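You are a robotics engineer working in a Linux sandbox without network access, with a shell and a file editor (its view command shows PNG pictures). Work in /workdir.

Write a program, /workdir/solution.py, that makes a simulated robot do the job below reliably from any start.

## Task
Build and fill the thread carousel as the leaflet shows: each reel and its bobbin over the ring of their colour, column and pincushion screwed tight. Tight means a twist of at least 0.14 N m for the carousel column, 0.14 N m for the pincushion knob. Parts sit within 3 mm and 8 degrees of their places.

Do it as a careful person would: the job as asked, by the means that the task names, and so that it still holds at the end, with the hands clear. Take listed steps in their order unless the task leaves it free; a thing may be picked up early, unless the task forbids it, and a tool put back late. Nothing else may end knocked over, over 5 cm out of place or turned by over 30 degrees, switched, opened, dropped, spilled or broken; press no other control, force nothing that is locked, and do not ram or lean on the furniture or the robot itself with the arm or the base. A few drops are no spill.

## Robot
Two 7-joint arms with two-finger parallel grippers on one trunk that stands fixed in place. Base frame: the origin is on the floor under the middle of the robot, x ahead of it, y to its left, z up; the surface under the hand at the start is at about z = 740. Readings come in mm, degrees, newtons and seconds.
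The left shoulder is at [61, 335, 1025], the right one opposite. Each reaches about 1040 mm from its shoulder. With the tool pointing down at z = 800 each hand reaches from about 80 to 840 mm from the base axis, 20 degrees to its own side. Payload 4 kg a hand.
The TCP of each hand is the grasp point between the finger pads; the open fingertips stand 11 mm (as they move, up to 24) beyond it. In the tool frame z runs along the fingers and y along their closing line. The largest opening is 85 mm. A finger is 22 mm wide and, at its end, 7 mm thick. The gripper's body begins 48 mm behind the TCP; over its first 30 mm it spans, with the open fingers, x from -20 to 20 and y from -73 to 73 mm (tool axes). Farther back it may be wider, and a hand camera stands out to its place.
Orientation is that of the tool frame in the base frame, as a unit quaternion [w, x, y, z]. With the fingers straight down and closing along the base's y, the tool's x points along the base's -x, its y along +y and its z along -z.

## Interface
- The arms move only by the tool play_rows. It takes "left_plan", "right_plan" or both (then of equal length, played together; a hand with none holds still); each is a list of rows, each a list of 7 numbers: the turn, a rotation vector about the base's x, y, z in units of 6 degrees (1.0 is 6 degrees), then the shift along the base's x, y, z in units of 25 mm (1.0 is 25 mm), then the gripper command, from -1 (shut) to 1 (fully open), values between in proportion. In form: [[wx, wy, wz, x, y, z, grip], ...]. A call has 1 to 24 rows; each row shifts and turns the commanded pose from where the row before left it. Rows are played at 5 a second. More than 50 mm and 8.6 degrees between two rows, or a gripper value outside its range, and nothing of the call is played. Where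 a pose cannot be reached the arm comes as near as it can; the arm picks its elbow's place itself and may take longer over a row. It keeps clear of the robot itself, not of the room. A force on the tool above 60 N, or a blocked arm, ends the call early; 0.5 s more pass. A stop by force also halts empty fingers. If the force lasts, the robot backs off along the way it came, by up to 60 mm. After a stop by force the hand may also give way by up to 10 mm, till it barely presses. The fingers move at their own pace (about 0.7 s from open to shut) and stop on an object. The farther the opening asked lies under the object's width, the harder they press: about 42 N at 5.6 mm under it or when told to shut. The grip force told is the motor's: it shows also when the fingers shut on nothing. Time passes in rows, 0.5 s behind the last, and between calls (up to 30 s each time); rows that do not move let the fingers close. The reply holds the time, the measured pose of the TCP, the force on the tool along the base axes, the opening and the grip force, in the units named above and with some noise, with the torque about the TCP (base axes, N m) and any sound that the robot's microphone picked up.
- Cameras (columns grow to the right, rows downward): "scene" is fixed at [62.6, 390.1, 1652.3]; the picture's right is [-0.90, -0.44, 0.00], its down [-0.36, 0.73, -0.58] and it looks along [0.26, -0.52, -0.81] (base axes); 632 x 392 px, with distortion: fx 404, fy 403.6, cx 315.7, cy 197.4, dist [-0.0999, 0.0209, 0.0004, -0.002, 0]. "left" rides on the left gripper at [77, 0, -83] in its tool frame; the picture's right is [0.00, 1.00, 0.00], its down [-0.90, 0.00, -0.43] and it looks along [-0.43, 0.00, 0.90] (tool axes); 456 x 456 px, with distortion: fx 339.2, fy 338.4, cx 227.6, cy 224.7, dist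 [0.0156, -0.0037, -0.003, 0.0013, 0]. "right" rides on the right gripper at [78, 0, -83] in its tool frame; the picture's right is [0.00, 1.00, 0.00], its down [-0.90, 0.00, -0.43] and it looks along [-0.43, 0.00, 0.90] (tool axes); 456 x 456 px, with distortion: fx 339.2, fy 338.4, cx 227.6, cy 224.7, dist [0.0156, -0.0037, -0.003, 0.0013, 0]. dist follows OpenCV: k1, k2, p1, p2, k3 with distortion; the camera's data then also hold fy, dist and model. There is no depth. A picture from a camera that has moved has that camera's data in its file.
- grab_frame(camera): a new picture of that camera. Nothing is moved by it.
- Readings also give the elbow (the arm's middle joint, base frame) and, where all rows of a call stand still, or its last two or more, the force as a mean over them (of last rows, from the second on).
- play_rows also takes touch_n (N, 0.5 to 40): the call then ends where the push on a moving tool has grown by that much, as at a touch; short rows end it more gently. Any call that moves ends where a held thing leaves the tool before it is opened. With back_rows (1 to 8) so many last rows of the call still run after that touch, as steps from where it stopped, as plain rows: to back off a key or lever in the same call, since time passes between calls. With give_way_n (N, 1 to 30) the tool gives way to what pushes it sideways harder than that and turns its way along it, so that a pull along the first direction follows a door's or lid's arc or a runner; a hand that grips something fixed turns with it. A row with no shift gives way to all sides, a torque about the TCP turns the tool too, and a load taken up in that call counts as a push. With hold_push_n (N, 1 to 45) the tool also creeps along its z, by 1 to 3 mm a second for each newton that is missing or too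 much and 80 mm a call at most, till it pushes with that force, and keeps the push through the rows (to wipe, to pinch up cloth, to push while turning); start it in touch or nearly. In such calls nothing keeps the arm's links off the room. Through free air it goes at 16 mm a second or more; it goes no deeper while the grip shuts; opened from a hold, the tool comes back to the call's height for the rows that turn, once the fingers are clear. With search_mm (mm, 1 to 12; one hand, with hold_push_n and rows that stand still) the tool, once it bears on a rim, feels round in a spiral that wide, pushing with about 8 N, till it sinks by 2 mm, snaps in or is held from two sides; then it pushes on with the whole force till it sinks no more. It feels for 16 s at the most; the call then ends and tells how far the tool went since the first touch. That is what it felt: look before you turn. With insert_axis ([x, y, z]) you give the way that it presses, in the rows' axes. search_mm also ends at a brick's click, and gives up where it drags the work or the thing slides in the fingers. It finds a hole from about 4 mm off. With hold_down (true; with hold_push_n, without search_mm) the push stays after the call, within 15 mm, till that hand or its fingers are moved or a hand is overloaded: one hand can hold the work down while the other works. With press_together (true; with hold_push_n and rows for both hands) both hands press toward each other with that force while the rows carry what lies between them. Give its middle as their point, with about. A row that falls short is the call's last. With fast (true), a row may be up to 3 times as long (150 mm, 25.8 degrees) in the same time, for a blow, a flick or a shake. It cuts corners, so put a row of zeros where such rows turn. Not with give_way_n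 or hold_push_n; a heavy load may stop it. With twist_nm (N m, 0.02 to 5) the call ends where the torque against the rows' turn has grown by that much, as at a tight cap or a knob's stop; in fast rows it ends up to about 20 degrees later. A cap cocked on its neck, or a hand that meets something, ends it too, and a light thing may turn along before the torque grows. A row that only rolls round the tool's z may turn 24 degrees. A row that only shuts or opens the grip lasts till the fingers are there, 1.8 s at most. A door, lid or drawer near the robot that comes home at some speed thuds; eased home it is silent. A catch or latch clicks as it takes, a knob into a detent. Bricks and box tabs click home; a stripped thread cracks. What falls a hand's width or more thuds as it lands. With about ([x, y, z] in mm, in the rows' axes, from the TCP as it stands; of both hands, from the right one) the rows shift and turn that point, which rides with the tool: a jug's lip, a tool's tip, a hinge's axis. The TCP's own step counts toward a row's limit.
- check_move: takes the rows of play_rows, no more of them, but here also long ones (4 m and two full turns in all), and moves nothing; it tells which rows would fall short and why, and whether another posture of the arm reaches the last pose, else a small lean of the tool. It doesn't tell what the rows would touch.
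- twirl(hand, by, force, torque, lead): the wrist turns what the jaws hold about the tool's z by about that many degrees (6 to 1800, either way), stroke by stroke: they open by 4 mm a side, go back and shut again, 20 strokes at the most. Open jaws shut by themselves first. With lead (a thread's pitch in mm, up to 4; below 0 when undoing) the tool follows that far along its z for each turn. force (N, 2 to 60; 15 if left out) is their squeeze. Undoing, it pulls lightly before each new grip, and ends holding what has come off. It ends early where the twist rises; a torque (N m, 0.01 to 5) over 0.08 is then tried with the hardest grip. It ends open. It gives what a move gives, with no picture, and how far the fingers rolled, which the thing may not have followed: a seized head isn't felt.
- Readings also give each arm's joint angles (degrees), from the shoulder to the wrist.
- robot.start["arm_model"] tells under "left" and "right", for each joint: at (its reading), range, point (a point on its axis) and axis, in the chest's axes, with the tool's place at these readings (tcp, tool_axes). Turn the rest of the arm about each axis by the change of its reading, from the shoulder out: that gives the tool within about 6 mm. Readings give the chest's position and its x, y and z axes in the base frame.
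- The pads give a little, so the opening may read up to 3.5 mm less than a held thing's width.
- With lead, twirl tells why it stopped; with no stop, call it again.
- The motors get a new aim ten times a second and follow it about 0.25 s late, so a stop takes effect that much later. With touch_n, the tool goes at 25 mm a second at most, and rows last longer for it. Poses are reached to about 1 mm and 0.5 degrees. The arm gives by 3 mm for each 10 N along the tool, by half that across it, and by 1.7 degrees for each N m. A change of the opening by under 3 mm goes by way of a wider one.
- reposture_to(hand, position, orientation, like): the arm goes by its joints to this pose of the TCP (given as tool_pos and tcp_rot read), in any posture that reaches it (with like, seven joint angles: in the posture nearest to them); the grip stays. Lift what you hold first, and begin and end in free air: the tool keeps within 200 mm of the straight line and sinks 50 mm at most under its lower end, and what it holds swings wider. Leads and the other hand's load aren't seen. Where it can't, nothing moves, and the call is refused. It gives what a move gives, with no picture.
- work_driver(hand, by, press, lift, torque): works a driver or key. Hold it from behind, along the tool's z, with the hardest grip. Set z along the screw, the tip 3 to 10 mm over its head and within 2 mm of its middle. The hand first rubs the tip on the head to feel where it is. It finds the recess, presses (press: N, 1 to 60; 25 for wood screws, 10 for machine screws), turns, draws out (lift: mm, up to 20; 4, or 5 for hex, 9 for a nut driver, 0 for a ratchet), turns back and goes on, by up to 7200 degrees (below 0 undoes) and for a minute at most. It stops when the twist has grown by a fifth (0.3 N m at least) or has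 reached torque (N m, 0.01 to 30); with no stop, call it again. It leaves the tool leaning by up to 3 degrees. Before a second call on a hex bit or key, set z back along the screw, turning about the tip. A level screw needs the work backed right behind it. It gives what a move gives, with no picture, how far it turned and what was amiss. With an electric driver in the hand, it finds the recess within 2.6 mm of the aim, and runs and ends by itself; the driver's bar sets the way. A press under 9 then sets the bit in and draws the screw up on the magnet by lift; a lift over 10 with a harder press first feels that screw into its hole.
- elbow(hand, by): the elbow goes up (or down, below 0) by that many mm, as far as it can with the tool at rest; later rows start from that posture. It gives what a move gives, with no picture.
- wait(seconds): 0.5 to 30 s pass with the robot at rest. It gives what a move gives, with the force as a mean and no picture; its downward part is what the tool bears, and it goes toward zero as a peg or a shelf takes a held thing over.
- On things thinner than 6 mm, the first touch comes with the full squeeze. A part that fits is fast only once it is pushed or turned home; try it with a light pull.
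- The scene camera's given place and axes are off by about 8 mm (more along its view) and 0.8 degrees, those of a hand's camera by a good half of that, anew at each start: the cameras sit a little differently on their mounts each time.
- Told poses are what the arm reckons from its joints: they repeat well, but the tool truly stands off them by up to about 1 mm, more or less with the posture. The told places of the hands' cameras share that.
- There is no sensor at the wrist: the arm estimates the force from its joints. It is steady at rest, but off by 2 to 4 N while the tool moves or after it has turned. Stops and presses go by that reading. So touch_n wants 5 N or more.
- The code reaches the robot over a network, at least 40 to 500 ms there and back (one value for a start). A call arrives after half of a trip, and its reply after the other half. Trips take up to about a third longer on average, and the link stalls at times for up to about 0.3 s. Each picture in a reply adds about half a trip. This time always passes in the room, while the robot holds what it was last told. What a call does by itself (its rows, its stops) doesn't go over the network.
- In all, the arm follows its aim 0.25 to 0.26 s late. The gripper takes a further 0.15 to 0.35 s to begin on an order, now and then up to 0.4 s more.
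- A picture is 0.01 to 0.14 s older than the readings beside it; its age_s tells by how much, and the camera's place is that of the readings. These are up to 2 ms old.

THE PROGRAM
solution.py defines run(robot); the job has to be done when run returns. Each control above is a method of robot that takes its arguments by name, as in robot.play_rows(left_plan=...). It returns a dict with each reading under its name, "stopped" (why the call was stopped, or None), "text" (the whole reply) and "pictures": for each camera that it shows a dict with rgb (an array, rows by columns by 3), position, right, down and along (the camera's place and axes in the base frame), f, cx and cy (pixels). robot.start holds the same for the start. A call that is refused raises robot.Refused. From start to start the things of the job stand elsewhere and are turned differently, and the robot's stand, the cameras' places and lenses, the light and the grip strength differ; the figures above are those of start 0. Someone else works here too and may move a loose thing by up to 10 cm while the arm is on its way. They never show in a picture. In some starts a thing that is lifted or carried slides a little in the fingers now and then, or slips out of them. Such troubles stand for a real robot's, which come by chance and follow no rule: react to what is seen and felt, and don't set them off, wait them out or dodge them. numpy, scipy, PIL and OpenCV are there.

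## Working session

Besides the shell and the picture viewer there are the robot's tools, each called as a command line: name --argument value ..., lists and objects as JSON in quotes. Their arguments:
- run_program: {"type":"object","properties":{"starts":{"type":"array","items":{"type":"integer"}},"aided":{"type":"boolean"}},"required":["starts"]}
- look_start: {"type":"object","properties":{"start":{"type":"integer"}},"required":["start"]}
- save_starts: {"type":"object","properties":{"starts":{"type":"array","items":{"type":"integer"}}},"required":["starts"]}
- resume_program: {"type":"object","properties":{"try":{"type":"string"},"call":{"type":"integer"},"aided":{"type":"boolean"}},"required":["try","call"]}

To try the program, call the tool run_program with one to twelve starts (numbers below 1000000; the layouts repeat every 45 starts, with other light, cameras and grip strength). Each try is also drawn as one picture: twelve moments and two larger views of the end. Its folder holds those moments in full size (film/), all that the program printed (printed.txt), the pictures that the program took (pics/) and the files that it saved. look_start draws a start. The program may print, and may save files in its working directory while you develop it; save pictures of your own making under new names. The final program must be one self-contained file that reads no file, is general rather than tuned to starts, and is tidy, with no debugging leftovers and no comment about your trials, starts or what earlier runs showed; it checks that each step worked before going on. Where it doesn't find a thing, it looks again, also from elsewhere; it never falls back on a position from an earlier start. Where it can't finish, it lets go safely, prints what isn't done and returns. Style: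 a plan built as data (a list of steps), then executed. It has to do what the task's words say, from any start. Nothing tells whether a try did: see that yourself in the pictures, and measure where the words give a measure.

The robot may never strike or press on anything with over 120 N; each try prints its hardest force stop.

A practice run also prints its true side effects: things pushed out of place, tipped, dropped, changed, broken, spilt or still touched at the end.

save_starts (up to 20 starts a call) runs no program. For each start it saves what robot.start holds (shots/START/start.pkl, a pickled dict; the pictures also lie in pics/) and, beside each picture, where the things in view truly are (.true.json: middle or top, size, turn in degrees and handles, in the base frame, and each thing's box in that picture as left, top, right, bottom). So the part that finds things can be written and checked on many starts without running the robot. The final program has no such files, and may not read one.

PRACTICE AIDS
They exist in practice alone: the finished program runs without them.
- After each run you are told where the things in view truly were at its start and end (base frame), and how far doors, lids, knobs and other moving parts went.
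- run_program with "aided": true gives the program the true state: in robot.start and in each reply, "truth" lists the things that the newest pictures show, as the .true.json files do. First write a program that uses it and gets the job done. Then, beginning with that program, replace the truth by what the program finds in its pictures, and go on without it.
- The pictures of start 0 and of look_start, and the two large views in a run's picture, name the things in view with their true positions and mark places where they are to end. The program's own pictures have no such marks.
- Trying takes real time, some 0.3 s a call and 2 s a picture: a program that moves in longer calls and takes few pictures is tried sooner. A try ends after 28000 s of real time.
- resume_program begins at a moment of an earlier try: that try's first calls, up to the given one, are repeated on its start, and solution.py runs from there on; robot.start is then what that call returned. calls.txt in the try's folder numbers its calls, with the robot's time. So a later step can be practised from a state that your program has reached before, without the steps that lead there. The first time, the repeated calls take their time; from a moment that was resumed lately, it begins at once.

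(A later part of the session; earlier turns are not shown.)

```bash
cd /workdir; cat > tmp/geo.py <<'E'
import numpy as np, cv2, pickle, glob, os
def proj(pic,P):
    P=np.asarray(P,float); d=P-np.asarray(pic['position'])
    z=d@np.asarray(pic['along']); x=d@np.asarray(pic['right'])/z; y=d@np.asarray(pic['down'])/z
    k1,k2,p1,p2,k3=pic['dist']; r2=x*x+y*y; f=1+k1*r2+k2*r2*r2+k3*r2**3
    xd=x*f+2*p1*x*y+p2*(r2+2*x*x); yd=y*f+p1*(r2+2*y*y)+2*p2*x*y
    return np.stack([pic['f']*xd+pic['cx'],pic['fy']*yd+pic['cy']],-1),z
def load(d):
    out=[]
    for f in sorted(glob.glob(d+'/[0-9]*.pkl'),key=lambda f:int(os.path.basename(f)[:-4])):
        r=pickle.load(open(f,'rb'))
        for h,p in r['pictures'].items():
            p=dict(p);p['hand']=h;p['reply']=r;out.append(p)
    return out
def mosaic(pics,res=1.0):
    xs=np.arange(900,150,-res); ys=np.arange(700,-650,-res)
    X,Y=np.meshgrid(xs,ys,indexing='ij'); P=np.stack([X,Y,np.full_like(X,745)],-1)
    best=np.full(X.shape,1e9); out=np.zeros(X.shape+(3,),np.uint8)
    for p in pics:
        uv,z=proj(p,P); u,v=uv[...,0],uv[...,1]
        ok=(z>0)&(u>1)&(u<454)&(v>1)&((v<260)|((abs(u-235)<105)&(v<410)))
        c=np.linalg.norm(P[...,:2]-p['position'][:2],axis=-1)
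        im=cv2.remap(p['rgb'],u.astype('f'),v.astype('f'),cv2.INTER_LINEAR)
        m=ok&(c<best); out[m]=im[m]; best[m]=c[m]
    return out
E
python3 - <<'E'
import sys; sys.path.insert(0,'/workdir/tmp')
from geo import *
ims=[mosaic(load(f'/workdir/runs/006_start{s}'),1.45)[:,:,::-1] for s in (45,46,47,49,54,55)]
cv2.imwrite('/workdir/tmp/a.png',np.vstack([np.hstack(ims[i:i+2]) for i in range(0,6,2)]))
E
```

```text
(no output)
```

View /workdir/tmp/a.png

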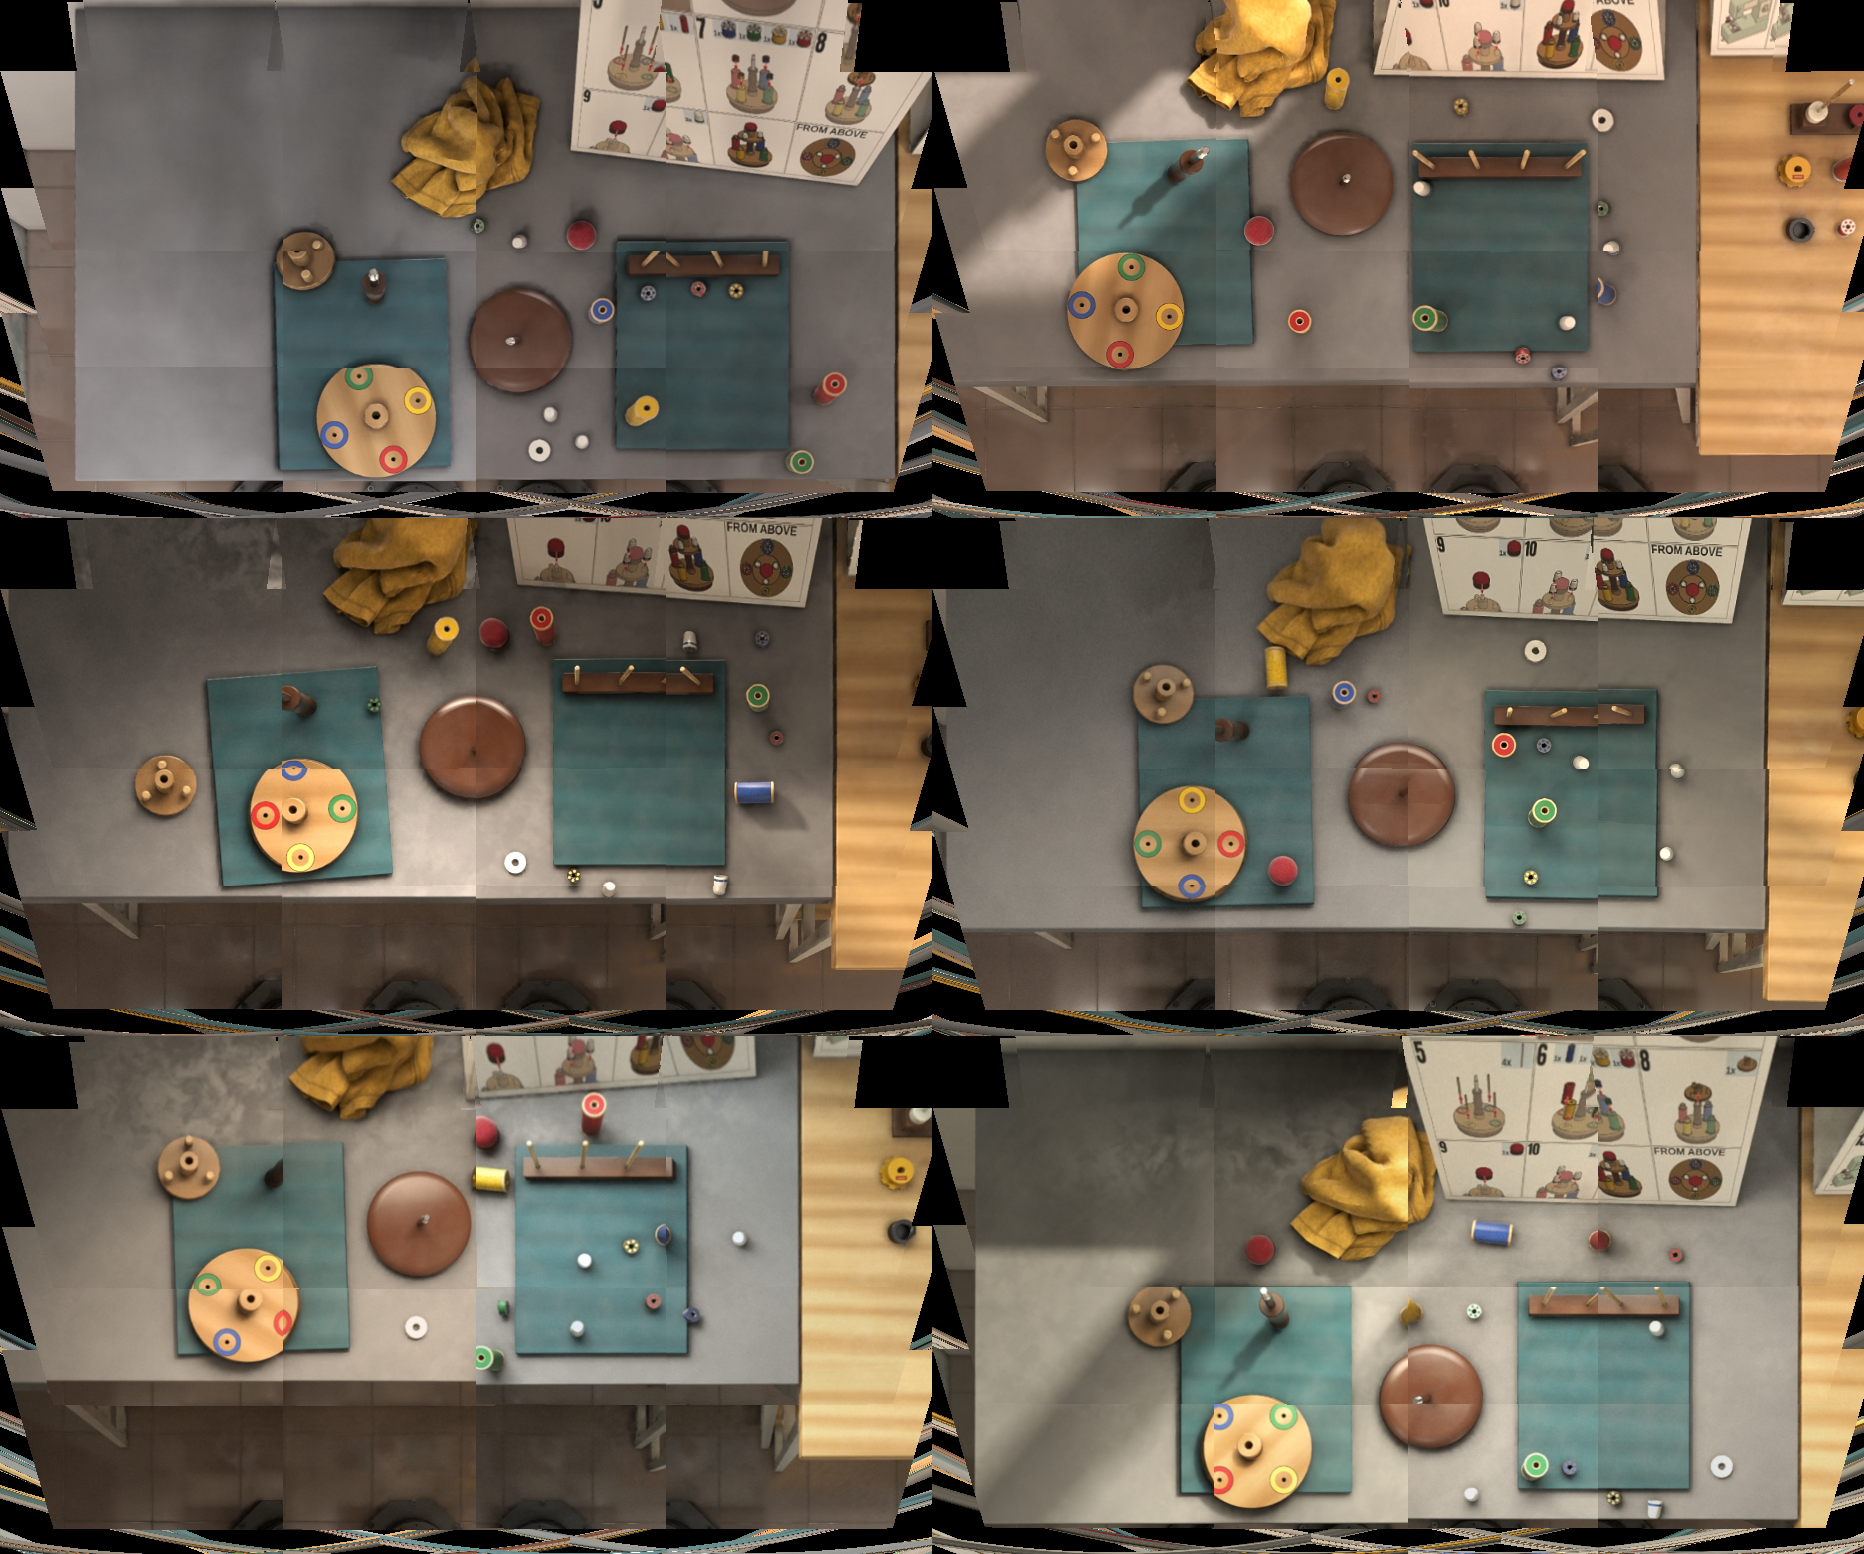

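```bash
cd /workdir; cat > tmp/lib1.py <<'E'
import numpy as np, cv2, json, pickle, time
from scipy.spatial.transform import Rotation as Rot
def R_of(q): return Rot.from_quat([q[1],q[2],q[3],q[0]]).as_matrix()
R0=np.diag([1.,-1,-1])
def rz(a): return Rot.from_euler('z',a,degrees=True).as_matrix()
def ori(az,lean=(0,0)): return Rot.from_rotvec([lean[0],lean[1],0],degrees=True).as_matrix()@rz(az)@R0
def lean_to(direction,deg):
    a=np.radians(direction); return np.array([np.sin(a),-np.cos(a)])*deg
LOG=open('log.txt','w')
def log(*a): print(*a,file=LOG,flush=True)
class H:
    n=0
    def __init__(s,robot,h,last=None):
        s.r=robot; s.h=h; s.last=last or robot.start; s.g=1.0
        R=s.R; s.az=np.degrees(np.arctan2(R[1,0],R[0,0])); s.lean=np.zeros(2)
    @property
    def p(s): return np.array(s.last[s.h+'_tool_pos'],float)
    @property
    def R(s): return R_of(s.last[s.h+'_tcp_rot'])
    def rep(s,tag=''):
        l=s.last;h=s.h
        log(tag,h,'t',l['time_s'],'p',l[h+'_tool_pos'],'F',l[h+'_force'],'T',l[h+'_ft_torque'],'gap',l[h+'_finger_gap'],l[h+'_grasp_force'],'q',l[h+'_joint angles'],l['stopped'],[x for x in l['text'].split('\n') if not x.startswith(('left','right','chest','time_s'))])
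    def home(s,p):
        sg=1 if s.h=='left' else -1
        q=Rot.from_matrix(ori(0)).as_quat(); 
        like=[0,25,-20,85,10,72,-20] if s.h=='left' else [0,25,-20,85,10,72,-20]
        s.last=s.r.reposture_to(hand=s.h,position=list(map(float,p)),orientation=[q[3],q[0],q[1],q[2]],like=like); s.az=0; s.rep('home')
    def move(s,p=None,az=None,lean=None,g=None,step=45,n=None,still=0,**kw):
        p0=s.p; p=p0 if p is None else np.array(p,float)
        az=s.az if az is None else az; lean=s.lean if lean is None else np.array(lean,float)
        if g is not None: s.g=g
        n=n or int(max(1,np.ceil(np.linalg.norm(p-p0)/step),np.ceil((abs(az-s.az)+np.linalg.norm(lean-s.lean))/8)))
        rows=[];Rp=s.R
        for i in range(1,n+1):
            f=i/n; R=ori(s.az+(az-s.az)*f,s.lean+(lean-s.lean)*f)
            rows.append(list(map(float,[*(Rot.from_matrix(R@Rp.T).as_rotvec(degrees=True)/6),*((p-p0)/n/25),s.g])));Rp=R
        rows+=[[0,0,0,0,0,0,s.g]]*still
        for i in range(0,len(rows),24):
            s.last=s.r.play_rows(**{s.h+'_plan':rows[i:i+24]},**kw)
            if s.last['stopped']: break
        s.az=az;s.lean=lean
        s.rep(f'move {np.round(p,1)} {az:.0f}')
        return s.last
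    def grip(s,mm,rows=1):
        s.g=float(np.clip(mm/42.5-1,-1,1)); s.last=s.r.play_rows(**{s.h+'_plan':[[0,0,0,0,0,0,s.g]]*rows}); s.rep(f'grip {mm}')
    def grab(s,tag=''):
        r=s.r.grab_frame(camera=s.h); H.n+=1; r['tag']=tag; s.last=r
        pickle.dump(dict(r),open(f'{H.n}.pkl','wb')); log('pic',H.n,tag)
        return r['pictures'][s.h]
    def look(s,pt,az,tilt,dist,tag=''):
        # camera aims at pt; tilt: fingers lean toward the camera side (+) 
        lean=lean_to(az,tilt); R=ori(az,lean)
        p=np.array(pt,float)-R@(np.array([77,0,-83])+dist*np.array([-0.36,0,0.933]))
        s.move(p,az,lean,still=1); return s.grab(tag)
E
cat > tmp/e3.py <<'E'
def run(robot):
    L=H(robot,'left');R=H(robot,'right')
    R.home([450,-300,1000]);L.home([450,300,1000])
    for hand,c in ((R,(600,-330)),(L,(480,150))):
        for az in (0,-60,-120,60,120):
            hand.move([c[0],c[1],960],az,(0,0),still=1);hand.grab('cal')
        hand.move([c[0]-80,c[1]+60,1010],30,(0,0),still=1);hand.grab('cal')
        hand.move([c[0]-60,c[1],940],0,lean_to(0,25),still=1);hand.grab('cal')
        hand.move([c[0]-40,c[1]-50,940],-90,lean_to(90,20),still=1);hand.grab('cal')
        hand.move([c[0]-40,c[1]+50,940],90,lean_to(-90,20),still=1);hand.grab('cal')
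        hand.move([450,300*(1 if hand is L else -1),1000],0,(0,0))
    R.look([327,-501,780],0,0,170,'reel'); R.look([327,-501,770],0,-40,160,'reel')
    R.move(R.p+[0,0,100],0,(0,0))
    R.look([474,-373,760],-120,0,150,'bobbin');R.look([474,-373,760],-120,-30,150,'bobbin')
    R.move(R.p+[0,0,100],-120,(0,0))
    R.look([245,-86,745],0,0,150,'washer');R.look([280,-120,750],0,-35,170,'thimble')
    R.move(R.p+[0,0,150],0,(0,0))
    R.look([404,-57,790],-60,0,190,'foot');R.look([404,-57,780],-60,-45,200,'foot')
    R.move(R.p+[0,0,150],-60,(0,0))
    R.look([555,-145,755],90,0,200,'knob');R.look([555,-145,755],90,-35,190,'knob')
    R.move(R.p+[0,0,150],90,(0,0))
    R.move([450,-350,1000],0,(0,0))
    L.look([291,152,770],0,0,220,'large');L.look([291,152,770],60,-45,200,'large')
    L.move(L.p+[0,0,200],60,(0,0))
    L.look([523,255,770],90,0,170,'small');L.look([523,255,770],90,-40,170,'small')
    L.move(L.p+[0,0,200],90,(0,0))
    L.look([478,160,830],130,0,220,'column');L.look([478,160,820],130,-50,200,'column')
    L.move(L.p+[0,0,200],130,(0,0))
    L.move([450,450,900],0,(0,0))
    for i in range(3): L.move(n=1)
    for g in (60,40,30,20,10,0,85):
        L.grip(g); L.grab(f'grip{g}')
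    for g in (85,60,40,30,20,10,0):
        L.grip(g); L.move([450,450,780]); L.move([450,450,740],touch_n=6); L.last=robot.wait(seconds=0.5); L.rep('wait');L.move(L.p+[0,0,5]);L.move([450,450,790])
E
cat tmp/lib1.py tmp/e3.py > solution.py
```

```text
(no output)
```

run_program --starts '[0]'

```text
start 0: the program crashed; ended at 18 s after 4 calls; force stops 0; side effects: none; picture: runs/007_start0/film.png
truly, at the start (base frame, mm): carousel foot middle [404.0, -57.0, 774.0], turned -179.0 degrees; nylon bearing washer middle [245.0, -86.0, 742.0], turned 61.0 degrees; large carousel tier middle [291.0, 152.0, 764.0], turned 22.0 degrees; small carousel tier middle [523.0, 255.0, 765.0], turned 169.0 degrees; wooden reel peg middle [509.0, -233.0, 791.0], turned -90.0 degrees; cotton reel middle [327.0, -501.0, 767.0], turned -86.0 degrees; steel bobbin middle [477.0, -320.0, 755.0], turned 92.0 degrees; wooden reel peg middle [509.0, -293.0, 791.0], turned -90.0 degrees; cotton reel middle [294.0, -226.0, 776.0], turned 126.0 degrees; steel bobbin middle [474.0, -373.0, 755.0], turned -62.0 degrees; wooden reel peg middle [509.0, -353.0, 791.0], turned -90.0 degrees; cotton reel middle [228.0, -459.0, 767.0], turned 48.0 degrees; steel bobbin middle [571.0, 3.0, 746.0], turned -107.0 degrees; wooden reel peg middle [509.0, -413.0, 791.0], turned -90.0 degrees; cotton reel middle [443.0, -172.0, 767.0], turned 51.0 degrees; steel bobbin middle [470.0, -241.0, 755.0], turned -88.0 degrees
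truly, at the end (base frame, mm): carousel foot middle [404.0, -57.0, 774.0], turned -179.0 degrees; nylon bearing washer middle [245.0, -86.0, 742.0], turned 61.0 degrees; large carousel tier middle [291.0, 152.0, 764.0], turned 22.0 degrees; small carousel tier middle [523.0, 255.0, 765.0], turned 169.0 degrees; wooden reel peg middle [509.0, -233.0, 791.0], turned -90.0 degrees; cotton reel middle [327.0, -501.0, 767.0], turned -86.0 degrees; steel bobbin middle [477.0, -320.0, 755.0], turned 92.0 degrees; wooden reel peg middle [509.0, -293.0, 791.0], turned -90.0 degrees; cotton reel middle [294.0, -226.0, 776.0], turned 126.0 degrees; steel bobbin middle [474.0, -373.0, 755.0], turned -62.0 degrees; wooden reel peg middle [509.0, -353.0, 791.0], turned -90.0 degrees; cotton reel middle [228.0, -459.0, 767.0], turned 48.0 degrees; steel bobbin middle [571.0, 3.0, 746.0], turned -107.0 degrees; wooden reel peg middle [509.0, -413.0, 791.0], turned -90.0 degrees; cotton reel middle [443.0, -172.0, 767.0], turned 51.0 degrees; steel bobbin middle [470.0, -241.0, 755.0], turned -88.0 degrees
Traceback (most recent call last):
  File "solution.py", line 60, in run
    hand.move([c[0],c[1],960],az,(0,0),still=1);hand.grab('cal')
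    ~~~~~~~~~^^^^^^^^^^^^^^^^^^^^^^^^^^^^^^^^^^
  File "solution.py", line 29, in move
    p0=s.p; p=p0 if p is None else np.array(p,float)
       ^^^
  File "solution.py", line 17, in p
    def p(s): return np.array(s.last[s.h+'_tool_pos'],float)
                              ~~~~~~^^^^^^^^^^^^^^^^^
KeyError: 'right_tool_pos'
```

```bash
cd /workdir; cat runs/007_start0/log.txt | cut -c1-330; sed -i "s/H.n+=1; r\['tag'\]=tag; s.last=r/H.n+=1; r=dict(r); r['tag']=tag; r['last']={k:v for k,v in s.last.items() if k!='pictures'}/" tmp/lib1.py; cat tmp/lib1.py tmp/e3.py > solution.py; python3 -c "
import pickle; r=pickle.load(open('runs/007_start0/1.pkl','rb')); print(r.keys(), r['text']); print({k:v for k,v in r['pictures']['right'].items() if k!='rgb'})"
```

```text
home right t 7.6 p [450.4, -300.0, 1000.1] F [3.5, 2.4, 1.5] T [-0.5, 0.68, -0.38] gap 85.3 0.1 q [-10.8, 15.3, -18.9, 98.4, 5.1, 67.2, -9.4] None []
home left t 15.9 p [449.6, 300.3, 999.8] F [-0.7, 5.7, 5.9] T [-1.11, 0.28, 0.2] gap 85.3 0.0 q [-10.3, 15.3, -18.5, 98.5, 5.2, 67.2, -9.4] None []
move [ 600. -330.  960.] 0 right t 17.4 p [599.7, -330.1, 959.7] F [2.7, 3.4, 0.7] T [-0.47, 0.59, -0.5] gap 85.3 0.1 q [-8.3, 36.1, -15.1, 73.1, 9.5, 72.0, -6.8] None []
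pic 1 cal
dict_keys(['stopped', 'text', 'taken', 'pictures', 'tag']) taken
{'position': array([ 676.8, -329.7, 1043.4]), 'right': array([ 0.0016, -1.    ,  0.004 ]), 'down': array([-9.043e-01,  3.000e-04,  4.270e-01]), 'along': array([-0.427 , -0.0042, -0.9043]), 'f': 339.2, 'cx': 227.6, 'cy': 224.7, 'fy': 338.4, 'dist': array([ 0.0156, -0.0037, -0.003 ,  0.0013,  0.    ]), 'model': 'radial', 'age_s': 0.1}
```

run_program --starts '[0]' --aided true

```text
start 0: the program ran to its end; ended at 201 s after 143 calls; force stops 0; side effects: none; picture: runs/008_start0/film.png
truly, at the start (base frame, mm): carousel foot middle [404.0, -57.0, 774.0], turned -179.0 degrees; nylon bearing washer middle [245.0, -86.0, 742.0], turned 61.0 degrees; large carousel tier middle [291.0, 152.0, 764.0], turned 22.0 degrees; small carousel tier middle [523.0, 255.0, 765.0], turned 169.0 degrees; wooden reel peg middle [509.0, -233.0, 791.0], turned -90.0 degrees; cotton reel middle [327.0, -501.0, 767.0], turned -86.0 degrees; steel bobbin middle [477.0, -320.0, 755.0], turned 92.0 degrees; wooden reel peg middle [509.0, -293.0, 791.0], turned -90.0 degrees; cotton reel middle [294.0, -226.0, 776.0], turned 126.0 degrees; steel bobbin middle [474.0, -373.0, 755.0], turned -62.0 degrees; wooden reel peg middle [509.0, -353.0, 791.0], turned -90.0 degrees; cotton reel middle [228.0, -459.0, 767.0], turned 48.0 degrees; steel bobbin middle [571.0, 3.0, 746.0], turned -107.0 degrees; wooden reel peg middle [509.0, -413.0, 791.0], turned -90.0 degrees; cotton reel middle [443.0, -172.0, 767.0], turned 51.0 degrees; steel bobbin middle [470.0, -241.0, 755.0], turned -88.0 degrees
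truly, at the end (base frame, mm): carousel foot middle [404.0, -57.0, 774.0], turned -179.0 degrees; nylon bearing washer middle [245.0, -86.0, 742.0], turned 61.0 degrees; large carousel tier middle [291.0, 152.0, 764.0], turned 22.0 degrees; small carousel tier middle [523.0, 255.0, 765.0], turned 169.0 degrees; wooden reel peg middle [510.0, -235.0, 791.0], turned -90.0 degrees; cotton reel middle [327.0, -501.0, 767.0], turned -86.0 degrees; steel bobbin middle [477.0, -322.0, 755.0], turned 91.0 degrees; wooden reel peg middle [510.0, -295.0, 791.0], turned -90.0 degrees; cotton reel middle [295.0, -227.0, 776.0], turned 125.0 degrees; steel bobbin middle [474.0, -375.0, 755.0], turned -63.0 degrees; wooden reel peg middle [509.0, -355.0, 791.0], turned -90.0 degrees; cotton reel middle [228.0, -459.0, 767.0], turned 48.0 degrees; steel bobbin middle [571.0, 3.0, 746.0], turned -107.0 degrees; wooden reel peg middle [509.0, -415.0, 791.0], turned -85.0 degrees; cotton reel middle [443.0, -172.0, 767.0], turned 51.0 degrees; steel bobbin middle [471.0, -243.0, 755.0], turned -88.0 degrees
```

```bash
cd /workdir; sed -e 's/T \[[^]]*\]//' runs/008_start0/log.txt | grep -v '^pic' | cut -c1-230 | awk 'NR>22' | head -120
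```

```text
move [ 311.2 -501.   855.6] 0 right t 87.0 p [311.0, -500.7, 855.4] F [2.5, 3.3, 1.7]  gap 85.3 0.0 q [-43.6, 18.2, -11.2, 128.1, 6.1, 34.0, 28.1] None []
move [ 354.7 -501.   833.2] 0 right t 88.8 p [354.3, -500.2, 833.7] F [3.0, 3.6, 0.9]  gap 85.3 0.1 q [-21.4, 48.4, -3.7, 90.0, 14.4, 81.0, 10.3] None []
move [ 354.3 -500.2  933.7] 0 right t 90.5 p [353.9, -501.7, 934.0] F [2.8, 2.3, 1.1]  gap 85.3 0.0 q [-38.5, 12.9, -9.5, 114.9, 2.6, 52.3, 27.8] None []
move [ 485.5 -353.1  817. ] -120 right t 94.2 p [486.8, -352.0, 817.0] F [0.5, 1.2, 1.3]  gap 85.3 0.0 q [8.1, 34.3, 15.8, 108.5, -13.5, 39.2, -104.3] None []
move [ 469.7 -380.4  820.8] -120 right t 96.0 p [469.4, -379.8, 821.4] F [2.0, 3.4, 3.7]  gap 85.3 0.1 q [-41.2, 36.3, -16.6, 118.4, -41.0, 32.1, -55.6] None []
move [ 469.4 -379.8  921.4] -120 right t 97.5 p [469.5, -381.6, 920.7] F [1.7, 1.1, 1.3]  gap 85.3 0.0 q [12.4, 22.9, 27.2, 104.9, -12.9, 54.8, -100.1] None []
move [222. -86. 802.] 0 right t 101.3 p [221.5, -85.3, 801.8] F [4.1, 2.5, 2.2]  gap 85.3 0.0 q [51.4, 25.7, -6.6, 133.5, 8.6, 21.0, -65.1] None []
move [ 310.4 -120.   821. ] 0 right t 103.2 p [311.2, -119.3, 821.1] F [2.5, 3.4, 1.6]  gap 85.3 0.1 q [12.6, 46.4, -21.2, 99.1, -2.5, 67.2, -30.1] None []
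move [ 311.2 -119.3  971.1] 0 right t 104.9 p [310.7, -119.5, 971.3] F [2.7, 2.8, 1.1]  gap 85.3 0.0 q [20.5, 8.8, -22.1, 112.6, 4.0, 59.0, -44.3] None []
move [399.7 -49.6 884.3] -60 right t 107.2 p [399.9, -49.8, 883.9] F [3.1, 3.0, 1.6]  gap 85.3 0.0 q [34.5, 28.7, -6.6, 101.4, 3.7, 50.2, -102.9] None []
move [ 438.9 -117.4  856.8] -60 right t 109.3 p [438.2, -117.3, 857.3] F [2.0, 1.9, 1.1]  gap 85.3 0.1 q [-14.7, 48.7, -28.1, 96.7, -23.6, 59.4, -51.9] None []
move [ 438.2 -117.3 1007.3] -60 right t 111.1 p [438.7, -117.7, 1007.5] F [3.0, 1.4, 0.4]  gap 85.3 0.0 q [18.4, 20.0, -14.9, 90.1, 5.4, 70.5, -94.6] None []
move [ 555.  -150.   858.6] 90 right t 115.7 p [554.7, -149.8, 859.1] F [2.4, 2.5, 1.5]  gap 85.3 0.0 q [-4.7, 48.1, -45.1, 84.3, 36.3, 62.6, 42.5] None []
move [555.  -98.  837.2] 90 right t 117.5 p [555.0, -97.8, 836.6] F [2.5, 4.0, 1.9]  gap 85.3 0.1 q [28.4, 63.2, -28.5, 57.1, 47.6, 94.9, 32.0] None []
move [555.  -97.8 986.6] 90 right t 119.3 p [555.3, -98.1, 987.2] F [1.9, 1.5, 1.2]  gap 85.3 0.0 q [2.6, 42.6, -46.9, 67.1, 29.8, 82.0, 44.7] None []
move [ 450. -350. 1000.] 0 right t 122.3 p [448.8, -350.0, 1000.1] F [2.9, 3.5, 1.5]  gap 85.3 0.2 q [-26.3, 16.2, -29.3, 98.6, 7.9, 67.3, -5.2] None []
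move [293.2 152.  892.3] 0 left t 124.3 p [292.7, 152.2, 892.9] F [-0.5, 4.9, 6.7]  gap 85.3 0.2 q [19.3, 12.7, -20.6, 126.3, 6.4, 41.8, -44.2] None []
move [325.9 212.4 846.8] 60 left t 127.9 p [326.6, 212.9, 845.9] F [-2.7, 2.5, 4.9]  gap 85.3 0.1 q [-21.7, 39.5, -14.8, 118.7, -30.1, 56.4, -28.0] None []
move [ 326.6  212.9 1045.9] 60 left t 129.9 p [326.6, 212.9, 1046.5] F [-0.5, 5.2, 5.8]  gap 85.3 0.0 q [4.8, -0.9, -18.3, 107.4, -0.2, 73.5, -83.3] None []
move [523.  239.2 845.6] 90 left t 132.1 p [523.8, 239.5, 845.2] F [-1.0, 4.0, 4.8]  gap 85.3 0.1 q [5.2, 35.7, -8.3, 97.4, 6.1, 47.4, -105.9] None []
move [523.  291.5 838.1] 90 left t 133.9 p [521.9, 291.8, 838.8] F [-2.1, 1.4, 4.1]  gap 85.3 0.1 q [-39.7, 50.3, -33.5, 96.5, -17.4, 50.7, -63.4] None []
move [ 521.9  291.8 1038.8] 90 left t 135.6 p [522.3, 290.8, 1038.3] F [-0.5, 4.0, 4.8]  gap 85.3 0.0 q [-8.7, 23.2, -20.5, 80.2, 8.3, 77.8, -102.0] None []
move [476.6 161.7 952.3] 130 left t 137.3 p [477.0, 162.3, 951.6] F [0.2, 2.6, 3.0]  gap 85.3 0.0 q [12.9, 24.9, -12.5, 93.5, 5.5, 62.3, -156.8] None []
move [429.1 218.3 890.4] 130 left t 139.8 p [429.5, 218.3, 891.7] F [-2.6, 0.9, 3.2]  gap 85.3 0.0 q [-64.0, 51.5, -71.5, 144.5, -17.0, -14.8, -97.7] None []
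move [ 429.5  218.3 1091.7] 130 left t 142.4 p [428.8, 218.3, 1091.6] F [-0.3, 3.5, 3.1]  gap 85.3 0.2 q [-17.9, 14.4, -45.2, 86.0, 10.5, 83.7, -157.6] None []
move [450. 450. 900.] 0 left t 146.4 p [449.8, 449.6, 899.0] F [-0.7, 6.2, 6.1]  gap 85.3 0.0 q [-58.2, 39.7, -64.7, 105.5, 41.1, 61.9, -22.0] None []
move [449.8 449.6 899. ] 0 left t 147.1 p [450.0, 449.4, 899.4] F [-1.4, 5.6, 7.0]  gap 85.3 0.1 q [-57.9, 39.8, -64.4, 105.0, 40.7, 62.4, -22.2] None []
move [450.  449.4 899.4] 0 left t 147.9 p [450.0, 449.9, 899.6] F [-1.6, 5.4, 6.7]  gap 85.3 0.0 q [-58.0, 39.9, -64.5, 105.0, 40.7, 62.5, -21.8] None []
move [450.  449.9 899.6] 0 left t 148.7 p [449.7, 449.9, 899.4] F [-0.8, 5.7, 6.5]  gap 85.3 0.1 q [-58.2, 39.6, -64.6, 105.5, 41.0, 61.8, -22.1] None []
grip 60 left t 149.8 p [449.7, 449.9, 899.5] F [-0.9, 5.2, 7.0]  gap 60.3 0.1 q [-58.1, 39.5, -64.4, 105.5, 40.9, 61.8, -22.5] None []
grip 40 left t 151.0 p [449.7, 449.9, 899.5] F [-1.1, 5.4, 7.2]  gap 40.3 0.0 q [-58.1, 39.5, -64.4, 105.5, 40.9, 61.8, -22.5] None []
grip 30 left t 152.3 p [449.7, 449.9, 899.5] F [-0.8, 5.5, 7.4]  gap 30.4 0.1 q [-58.1, 39.5, -64.4, 105.5, 40.9, 61.8, -22.5] None []
grip 20 left t 153.5 p [449.7, 449.9, 899.5] F [-0.9, 5.5, 7.3]  gap 20.3 0.0 q [-58.1, 39.5, -64.4, 105.5, 40.9, 61.8, -22.5] None []
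grip 10 left t 154.8 p [449.7, 449.9, 899.5] F [-0.6, 5.3, 7.0]  gap 10.4 0.1 q [-58.1, 39.5, -64.4, 105.5, 40.9, 61.8, -22.5] None []
grip 0 left t 156.0 p [449.7, 449.9, 899.5] F [-0.8, 5.5, 6.9]  gap 0.0 31.3 q [-58.1, 39.5, -64.4, 105.5, 40.9, 61.8, -22.5] None []
grip 85 left t 157.6 p [449.7, 449.9, 899.5] F [-0.8, 5.3, 6.8]  gap 85.3 0.1 q [-58.1, 39.5, -64.4, 105.5, 40.9, 61.8, -22.5] None []
grip 85 left t 158.5 p [449.7, 449.9, 899.5] F [-0.9, 5.5, 6.9]  gap 85.3 0.2 q [-58.1, 39.5, -64.4, 105.5, 40.9, 61.8, -22.5] None []
move [450. 450. 780.] 0 left t 159.6 p [449.9, 449.5, 780.0] F [-1.6, 4.3, 7.0]  gap 85.3 0.0 q [-50.8, 50.3, -52.5, 111.9, 55.4, 47.9, -33.1] None []
move [450. 450. 740.] 0 left t 161.8 p [449.4, 450.0, 751.0] F [-0.9, 1.5, 0.9]  gap 85.3 0.4 q [-48.6, 52.7, -48.3, 112.9, 59.2, 43.9, -36.1] stopped in row 1 (left hand): the force on the tool changed by as much as was asked; th
wait left t 162.8 p [449.8, 450.2, 751.1] F [-0.1, 2.1, -0.4]  gap 85.3 0.0 q [-48.6, 52.7, -48.4, 112.8, 59.2, 43.9, -36.0] None []
move [449.8 450.2 756.1] 0 left t 163.6 p [450.3, 449.0, 755.8] F [0.3, 1.3, -0.7]  gap 85.3 0.1 q [-48.6, 51.8, -48.5, 113.3, 59.0, 43.6, -36.7] None []
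move [450. 450. 790.] 0 left t 164.3 p [449.3, 450.2, 790.0] F [-0.3, 1.2, -0.2]  gap 85.3 0.0 q [-51.4, 48.9, -52.7, 111.7, 53.0, 48.0, -31.1] None []
grip 60 left t 165.5 p [449.5, 450.3, 790.1] F [0.4, 1.1, -0.2]  gap 60.3 0.1 q [-51.4, 48.9, -52.7, 111.7, 53.0, 48.1, -31.0] None []
move [450. 450. 780.] 0 left t 166.2 p [450.4, 449.9, 779.2] F [0.2, 0.3, -1.2]  gap 60.3 0.1 q [-49.9, 49.7, -51.0, 111.8, 54.4, 47.0, -32.5] None []
move [450. 450. 740.] 0 left t 168.0 p [449.4, 450.0, 759.1] F [-0.6, 1.1, 1.7]  gap 60.3 0.0 q [-49.2, 51.6, -49.0, 113.0, 58.1, 44.0, -35.2] stopped in row 1 (left hand): the force on the tool changed by as much as was asked; th
wait left t 169.1 p [449.9, 450.3, 759.1] F [-0.7, 1.3, 0.5]  gap 60.3 0.1 q [-49.2, 51.6, -49.0, 113.0, 58.1, 44.0, -35.2] None []
move [449.9 450.3 764.1] 0 left t 169.8 p [450.2, 450.1, 763.5] F [0.6, 0.8, -0.3]  gap 60.3 0.0 q [-49.0, 51.3, -49.5, 112.3, 57.0, 45.4, -34.5] None []
move [450. 450. 790.] 0 left t 170.6 p [449.3, 450.7, 790.9] F [0.0, 0.3, -0.2]  gap 60.3 0.0 q [-51.2, 48.3, -52.3, 112.2, 53.4, 47.3, -31.6] None []
grip 40 left t 171.9 p [449.3, 450.7, 790.5] F [0.2, 0.6, -0.4]  gap 40.3 0.0 q [-51.2, 48.4, -52.3, 112.2, 53.4, 47.3, -31.5] None []
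move [450. 450. 780.] 0 left t 172.7 p [450.3, 449.4, 779.2] F [0.3, 1.0, -0.4]  gap 40.3 0.0 q [-49.9, 49.6, -50.9, 111.9, 54.3, 46.7, -32.4] None []
move [450. 450. 740.] 0 left t 174.3 p [450.3, 450.4, 762.5] F [-1.2, -0.2, 1.4]  gap 40.3 0.3 q [-49.0, 51.4, -49.2, 112.3, 56.9, 45.0, -34.3] stopped in row 1 (left hand): the force on the tool changed by as much as was asked; t
wait left t 175.4 p [450.5, 450.4, 762.5] F [-0.4, 0.1, 0.9]  gap 40.3 0.3 q [-49.0, 51.4, -49.2, 112.3, 56.9, 45.0, -34.2] None []
move [450.5 450.4 767.5] 0 left t 176.2 p [450.2, 449.7, 767.7] F [0.9, 0.2, 1.5]  gap 40.3 0.0 q [-49.3, 50.8, -49.7, 112.3, 56.1, 45.5, -33.7] None []
move [450. 450. 790.] 0 left t 176.9 p [449.9, 450.5, 789.8] F [-0.8, 0.1, 1.1]  gap 40.3 0.1 q [-50.7, 48.2, -51.8, 112.2, 53.5, 47.1, -31.8] None []
grip 30 left t 178.1 p [450.6, 450.1, 790.2] F [0.1, -0.9, 1.5]  gap 30.4 0.0 q [-50.9, 48.2, -51.9, 112.2, 53.3, 46.9, -31.9] None []
move [450. 450. 780.] 0 left t 179.0 p [449.5, 450.0, 779.2] F [-0.2, -0.8, 0.5]  gap 30.4 0.1 q [-49.9, 49.3, -50.5, 112.2, 54.3, 46.3, -32.3] None []
move [450. 450. 740.] 0 left t 180.6 p [450.1, 450.1, 763.5] F [1.9, 0.7, 0.6]  gap 30.4 0.7 q [-49.0, 51.1, -49.2, 112.5, 56.9, 44.8, -34.3] stopped in row 1 (left hand): the force on the tool changed by as much as was asked; the
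wait left t 181.7 p [450.1, 450.0, 763.5] F [1.8, -0.1, 0.2]  gap 30.4 0.2 q [-49.0, 51.1, -49.2, 112.6, 56.9, 44.8, -34.3] None []
move [450.1 450.  768.5] 0 left t 182.4 p [449.6, 449.9, 768.3] F [0.1, -0.6, -0.3]  gap 30.4 0.1 q [-49.4, 50.6, -49.7, 112.5, 56.1, 45.3, -33.7] None []
move [450. 450. 790.] 0 left t 183.2 p [449.9, 450.5, 790.3] F [-0.6, 1.6, 0.1]  gap 30.4 0.0 q [-50.7, 48.4, -52.0, 111.8, 52.9, 47.7, -31.3] None []
grip 20 left t 184.3 p [450.0, 450.5, 790.1] F [0.1, 1.7, 0.3]  gap 20.3 0.0 q [-50.7, 48.4, -51.9, 111.7, 52.9, 47.7, -31.2] None []
move [450. 450. 780.] 0 left t 185.1 p [450.2, 449.2, 780.4] F [0.9, 0.7, 1.3]  gap 20.3 0.1 q [-49.8, 49.2, -50.6, 112.1, 54.1, 46.4, -32.3] None []
move [450. 450. 740.] 0 left t 186.7 p [450.2, 450.0, 764.3] F [-1.8, 1.6, 0.2]  gap 20.3 0.1 q [-49.0, 51.0, -49.2, 112.6, 56.8, 44.8, -34.3] stopped in row 1 (left hand): the force on the tool changed by as much as was asked; th
wait left t 187.8 p [450.2, 450.0, 764.3] F [-1.6, 1.4, -0.8]  gap 20.3 0.1 q [-49.0, 51.0, -49.2, 112.6, 56.8, 44.8, -34.3] None []
move [450.2 450.  769.3] 0 left t 188.5 p [449.7, 449.7, 769.1] F [-1.1, 0.1, -0.4]  gap 20.3 0.0 q [-49.9, 50.6, -50.0, 112.5, 55.9, 45.1, -33.2] None []
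move [450. 450. 790.] 0 left t 189.3 p [450.6, 451.1, 790.1] F [-1.0, 0.1, -1.9]  gap 20.3 0.2 q [-50.7, 48.3, -51.8, 111.8, 53.0, 47.4, -31.7] None []
grip 10 left t 190.4 p [450.2, 449.8, 790.2] F [0.1, 0.3, -1.2]  gap 10.4 0.1 q [-50.6, 48.2, -51.7, 112.0, 53.0, 47.3, -31.9] None []
move [450. 450. 780.] 0 left t 191.4 p [449.8, 450.3, 779.8] F [-0.6, -0.7, -0.5]  gap 10.4 0.1 q [-49.9, 49.2, -50.5, 112.2, 54.2, 46.2, -32.2] None []
move [450. 450. 740.] 0 left t 193.0 p [450.1, 450.4, 764.4] F [-0.1, 0.6, 1.0]  gap 10.4 0.0 q [-49.1, 50.9, -49.1, 112.6, 56.7, 44.7, -34.1] stopped in row 1 (left hand): the force on the tool changed by as much as was asked; th
wait left t 194.0 p [450.2, 450.5, 764.4] F [0.2, 0.6, 0.0]  gap 10.4 0.0 q [-49.0, 50.9, -49.1, 112.6, 56.7, 44.6, -34.2] None []
move [450.2 450.5 769.4] 0 left t 194.8 p [450.2, 450.4, 768.7] F [1.4, -0.1, -1.1]  gap 10.4 0.0 q [-49.3, 50.5, -49.5, 112.5, 56.1, 45.1, -33.7] None []
move [450. 450. 790.] 0 left t 195.5 p [450.1, 450.5, 790.3] F [-0.1, 1.2, 0.1]  gap 10.4 0.0 q [-50.7, 48.6, -51.8, 111.3, 52.3, 48.1, -31.0] None []
grip 0 left t 196.5 p [449.9, 450.3, 790.5] F [0.9, 0.0, -0.8]  gap 0.0 30.8 q [-50.7, 48.5, -51.9, 111.3, 52.2, 48.1, -30.9] None []
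move [450. 450. 780.] 0 left t 197.2 p [450.2, 449.9, 780.5] F [0.5, 0.0, 1.0]  gap 0.0 30.3 q [-49.8, 49.0, -50.4, 112.4, 54.4, 45.9, -32.1] None []
move [450. 450. 740.] 0 left t 198.8 p [449.4, 449.7, 764.1] F [-0.5, 0.3, -0.3]  gap 0.0 30.5 q [-48.9, 50.8, -48.9, 112.9, 57.0, 44.3, -34.8] stopped in row 1 (left hand): the force on the tool changed by as much as was asked; t
wait left t 199.9 p [450.2, 450.1, 764.2] F [0.2, 0.7, -1.2]  gap 0.0 31.1 q [-48.9, 50.8, -48.9, 112.8, 57.0, 44.3, -34.7] None []
move [450.2 450.1 769.2] 0 left t 200.6 p [450.5, 449.8, 768.8] F [-0.3, 0.8, -0.4]  gap 0.0 31.0 q [-49.8, 50.8, -50.0, 112.3, 55.7, 45.2, -32.7] None []
move [450. 450. 790.] 0 left t 201.4 p [449.5, 450.0, 790.6] F [0.7, 1.4, -0.6]  gap 0.0 31.4 q [-50.7, 48.3, -51.9, 111.8, 52.7, 47.6, -31.2] None []
```

```bash
cd /workdir; python3 - <<'E'
import sys; sys.path.insert(0,'/workdir/tmp')
from geo import *
P=load('runs/008_start0')
ims=[]
for i,p in enumerate(P):
    t=p['reply']['tag']
    if t in('reel','bobbin','washer','thimble','foot','knob','large','small','column'):
        im=p['rgb'][:,:,::-1].copy(); cv2.putText(im,f'{i} {t}',(3,14),0,0.5,(0,255,255),1); ims.append(im)
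cv2.imwrite('tmp/a.png',np.vstack([np.hstack(ims[i:i+4]) for i in range(0,16,4)]))
E
```

```text
(no output)
```

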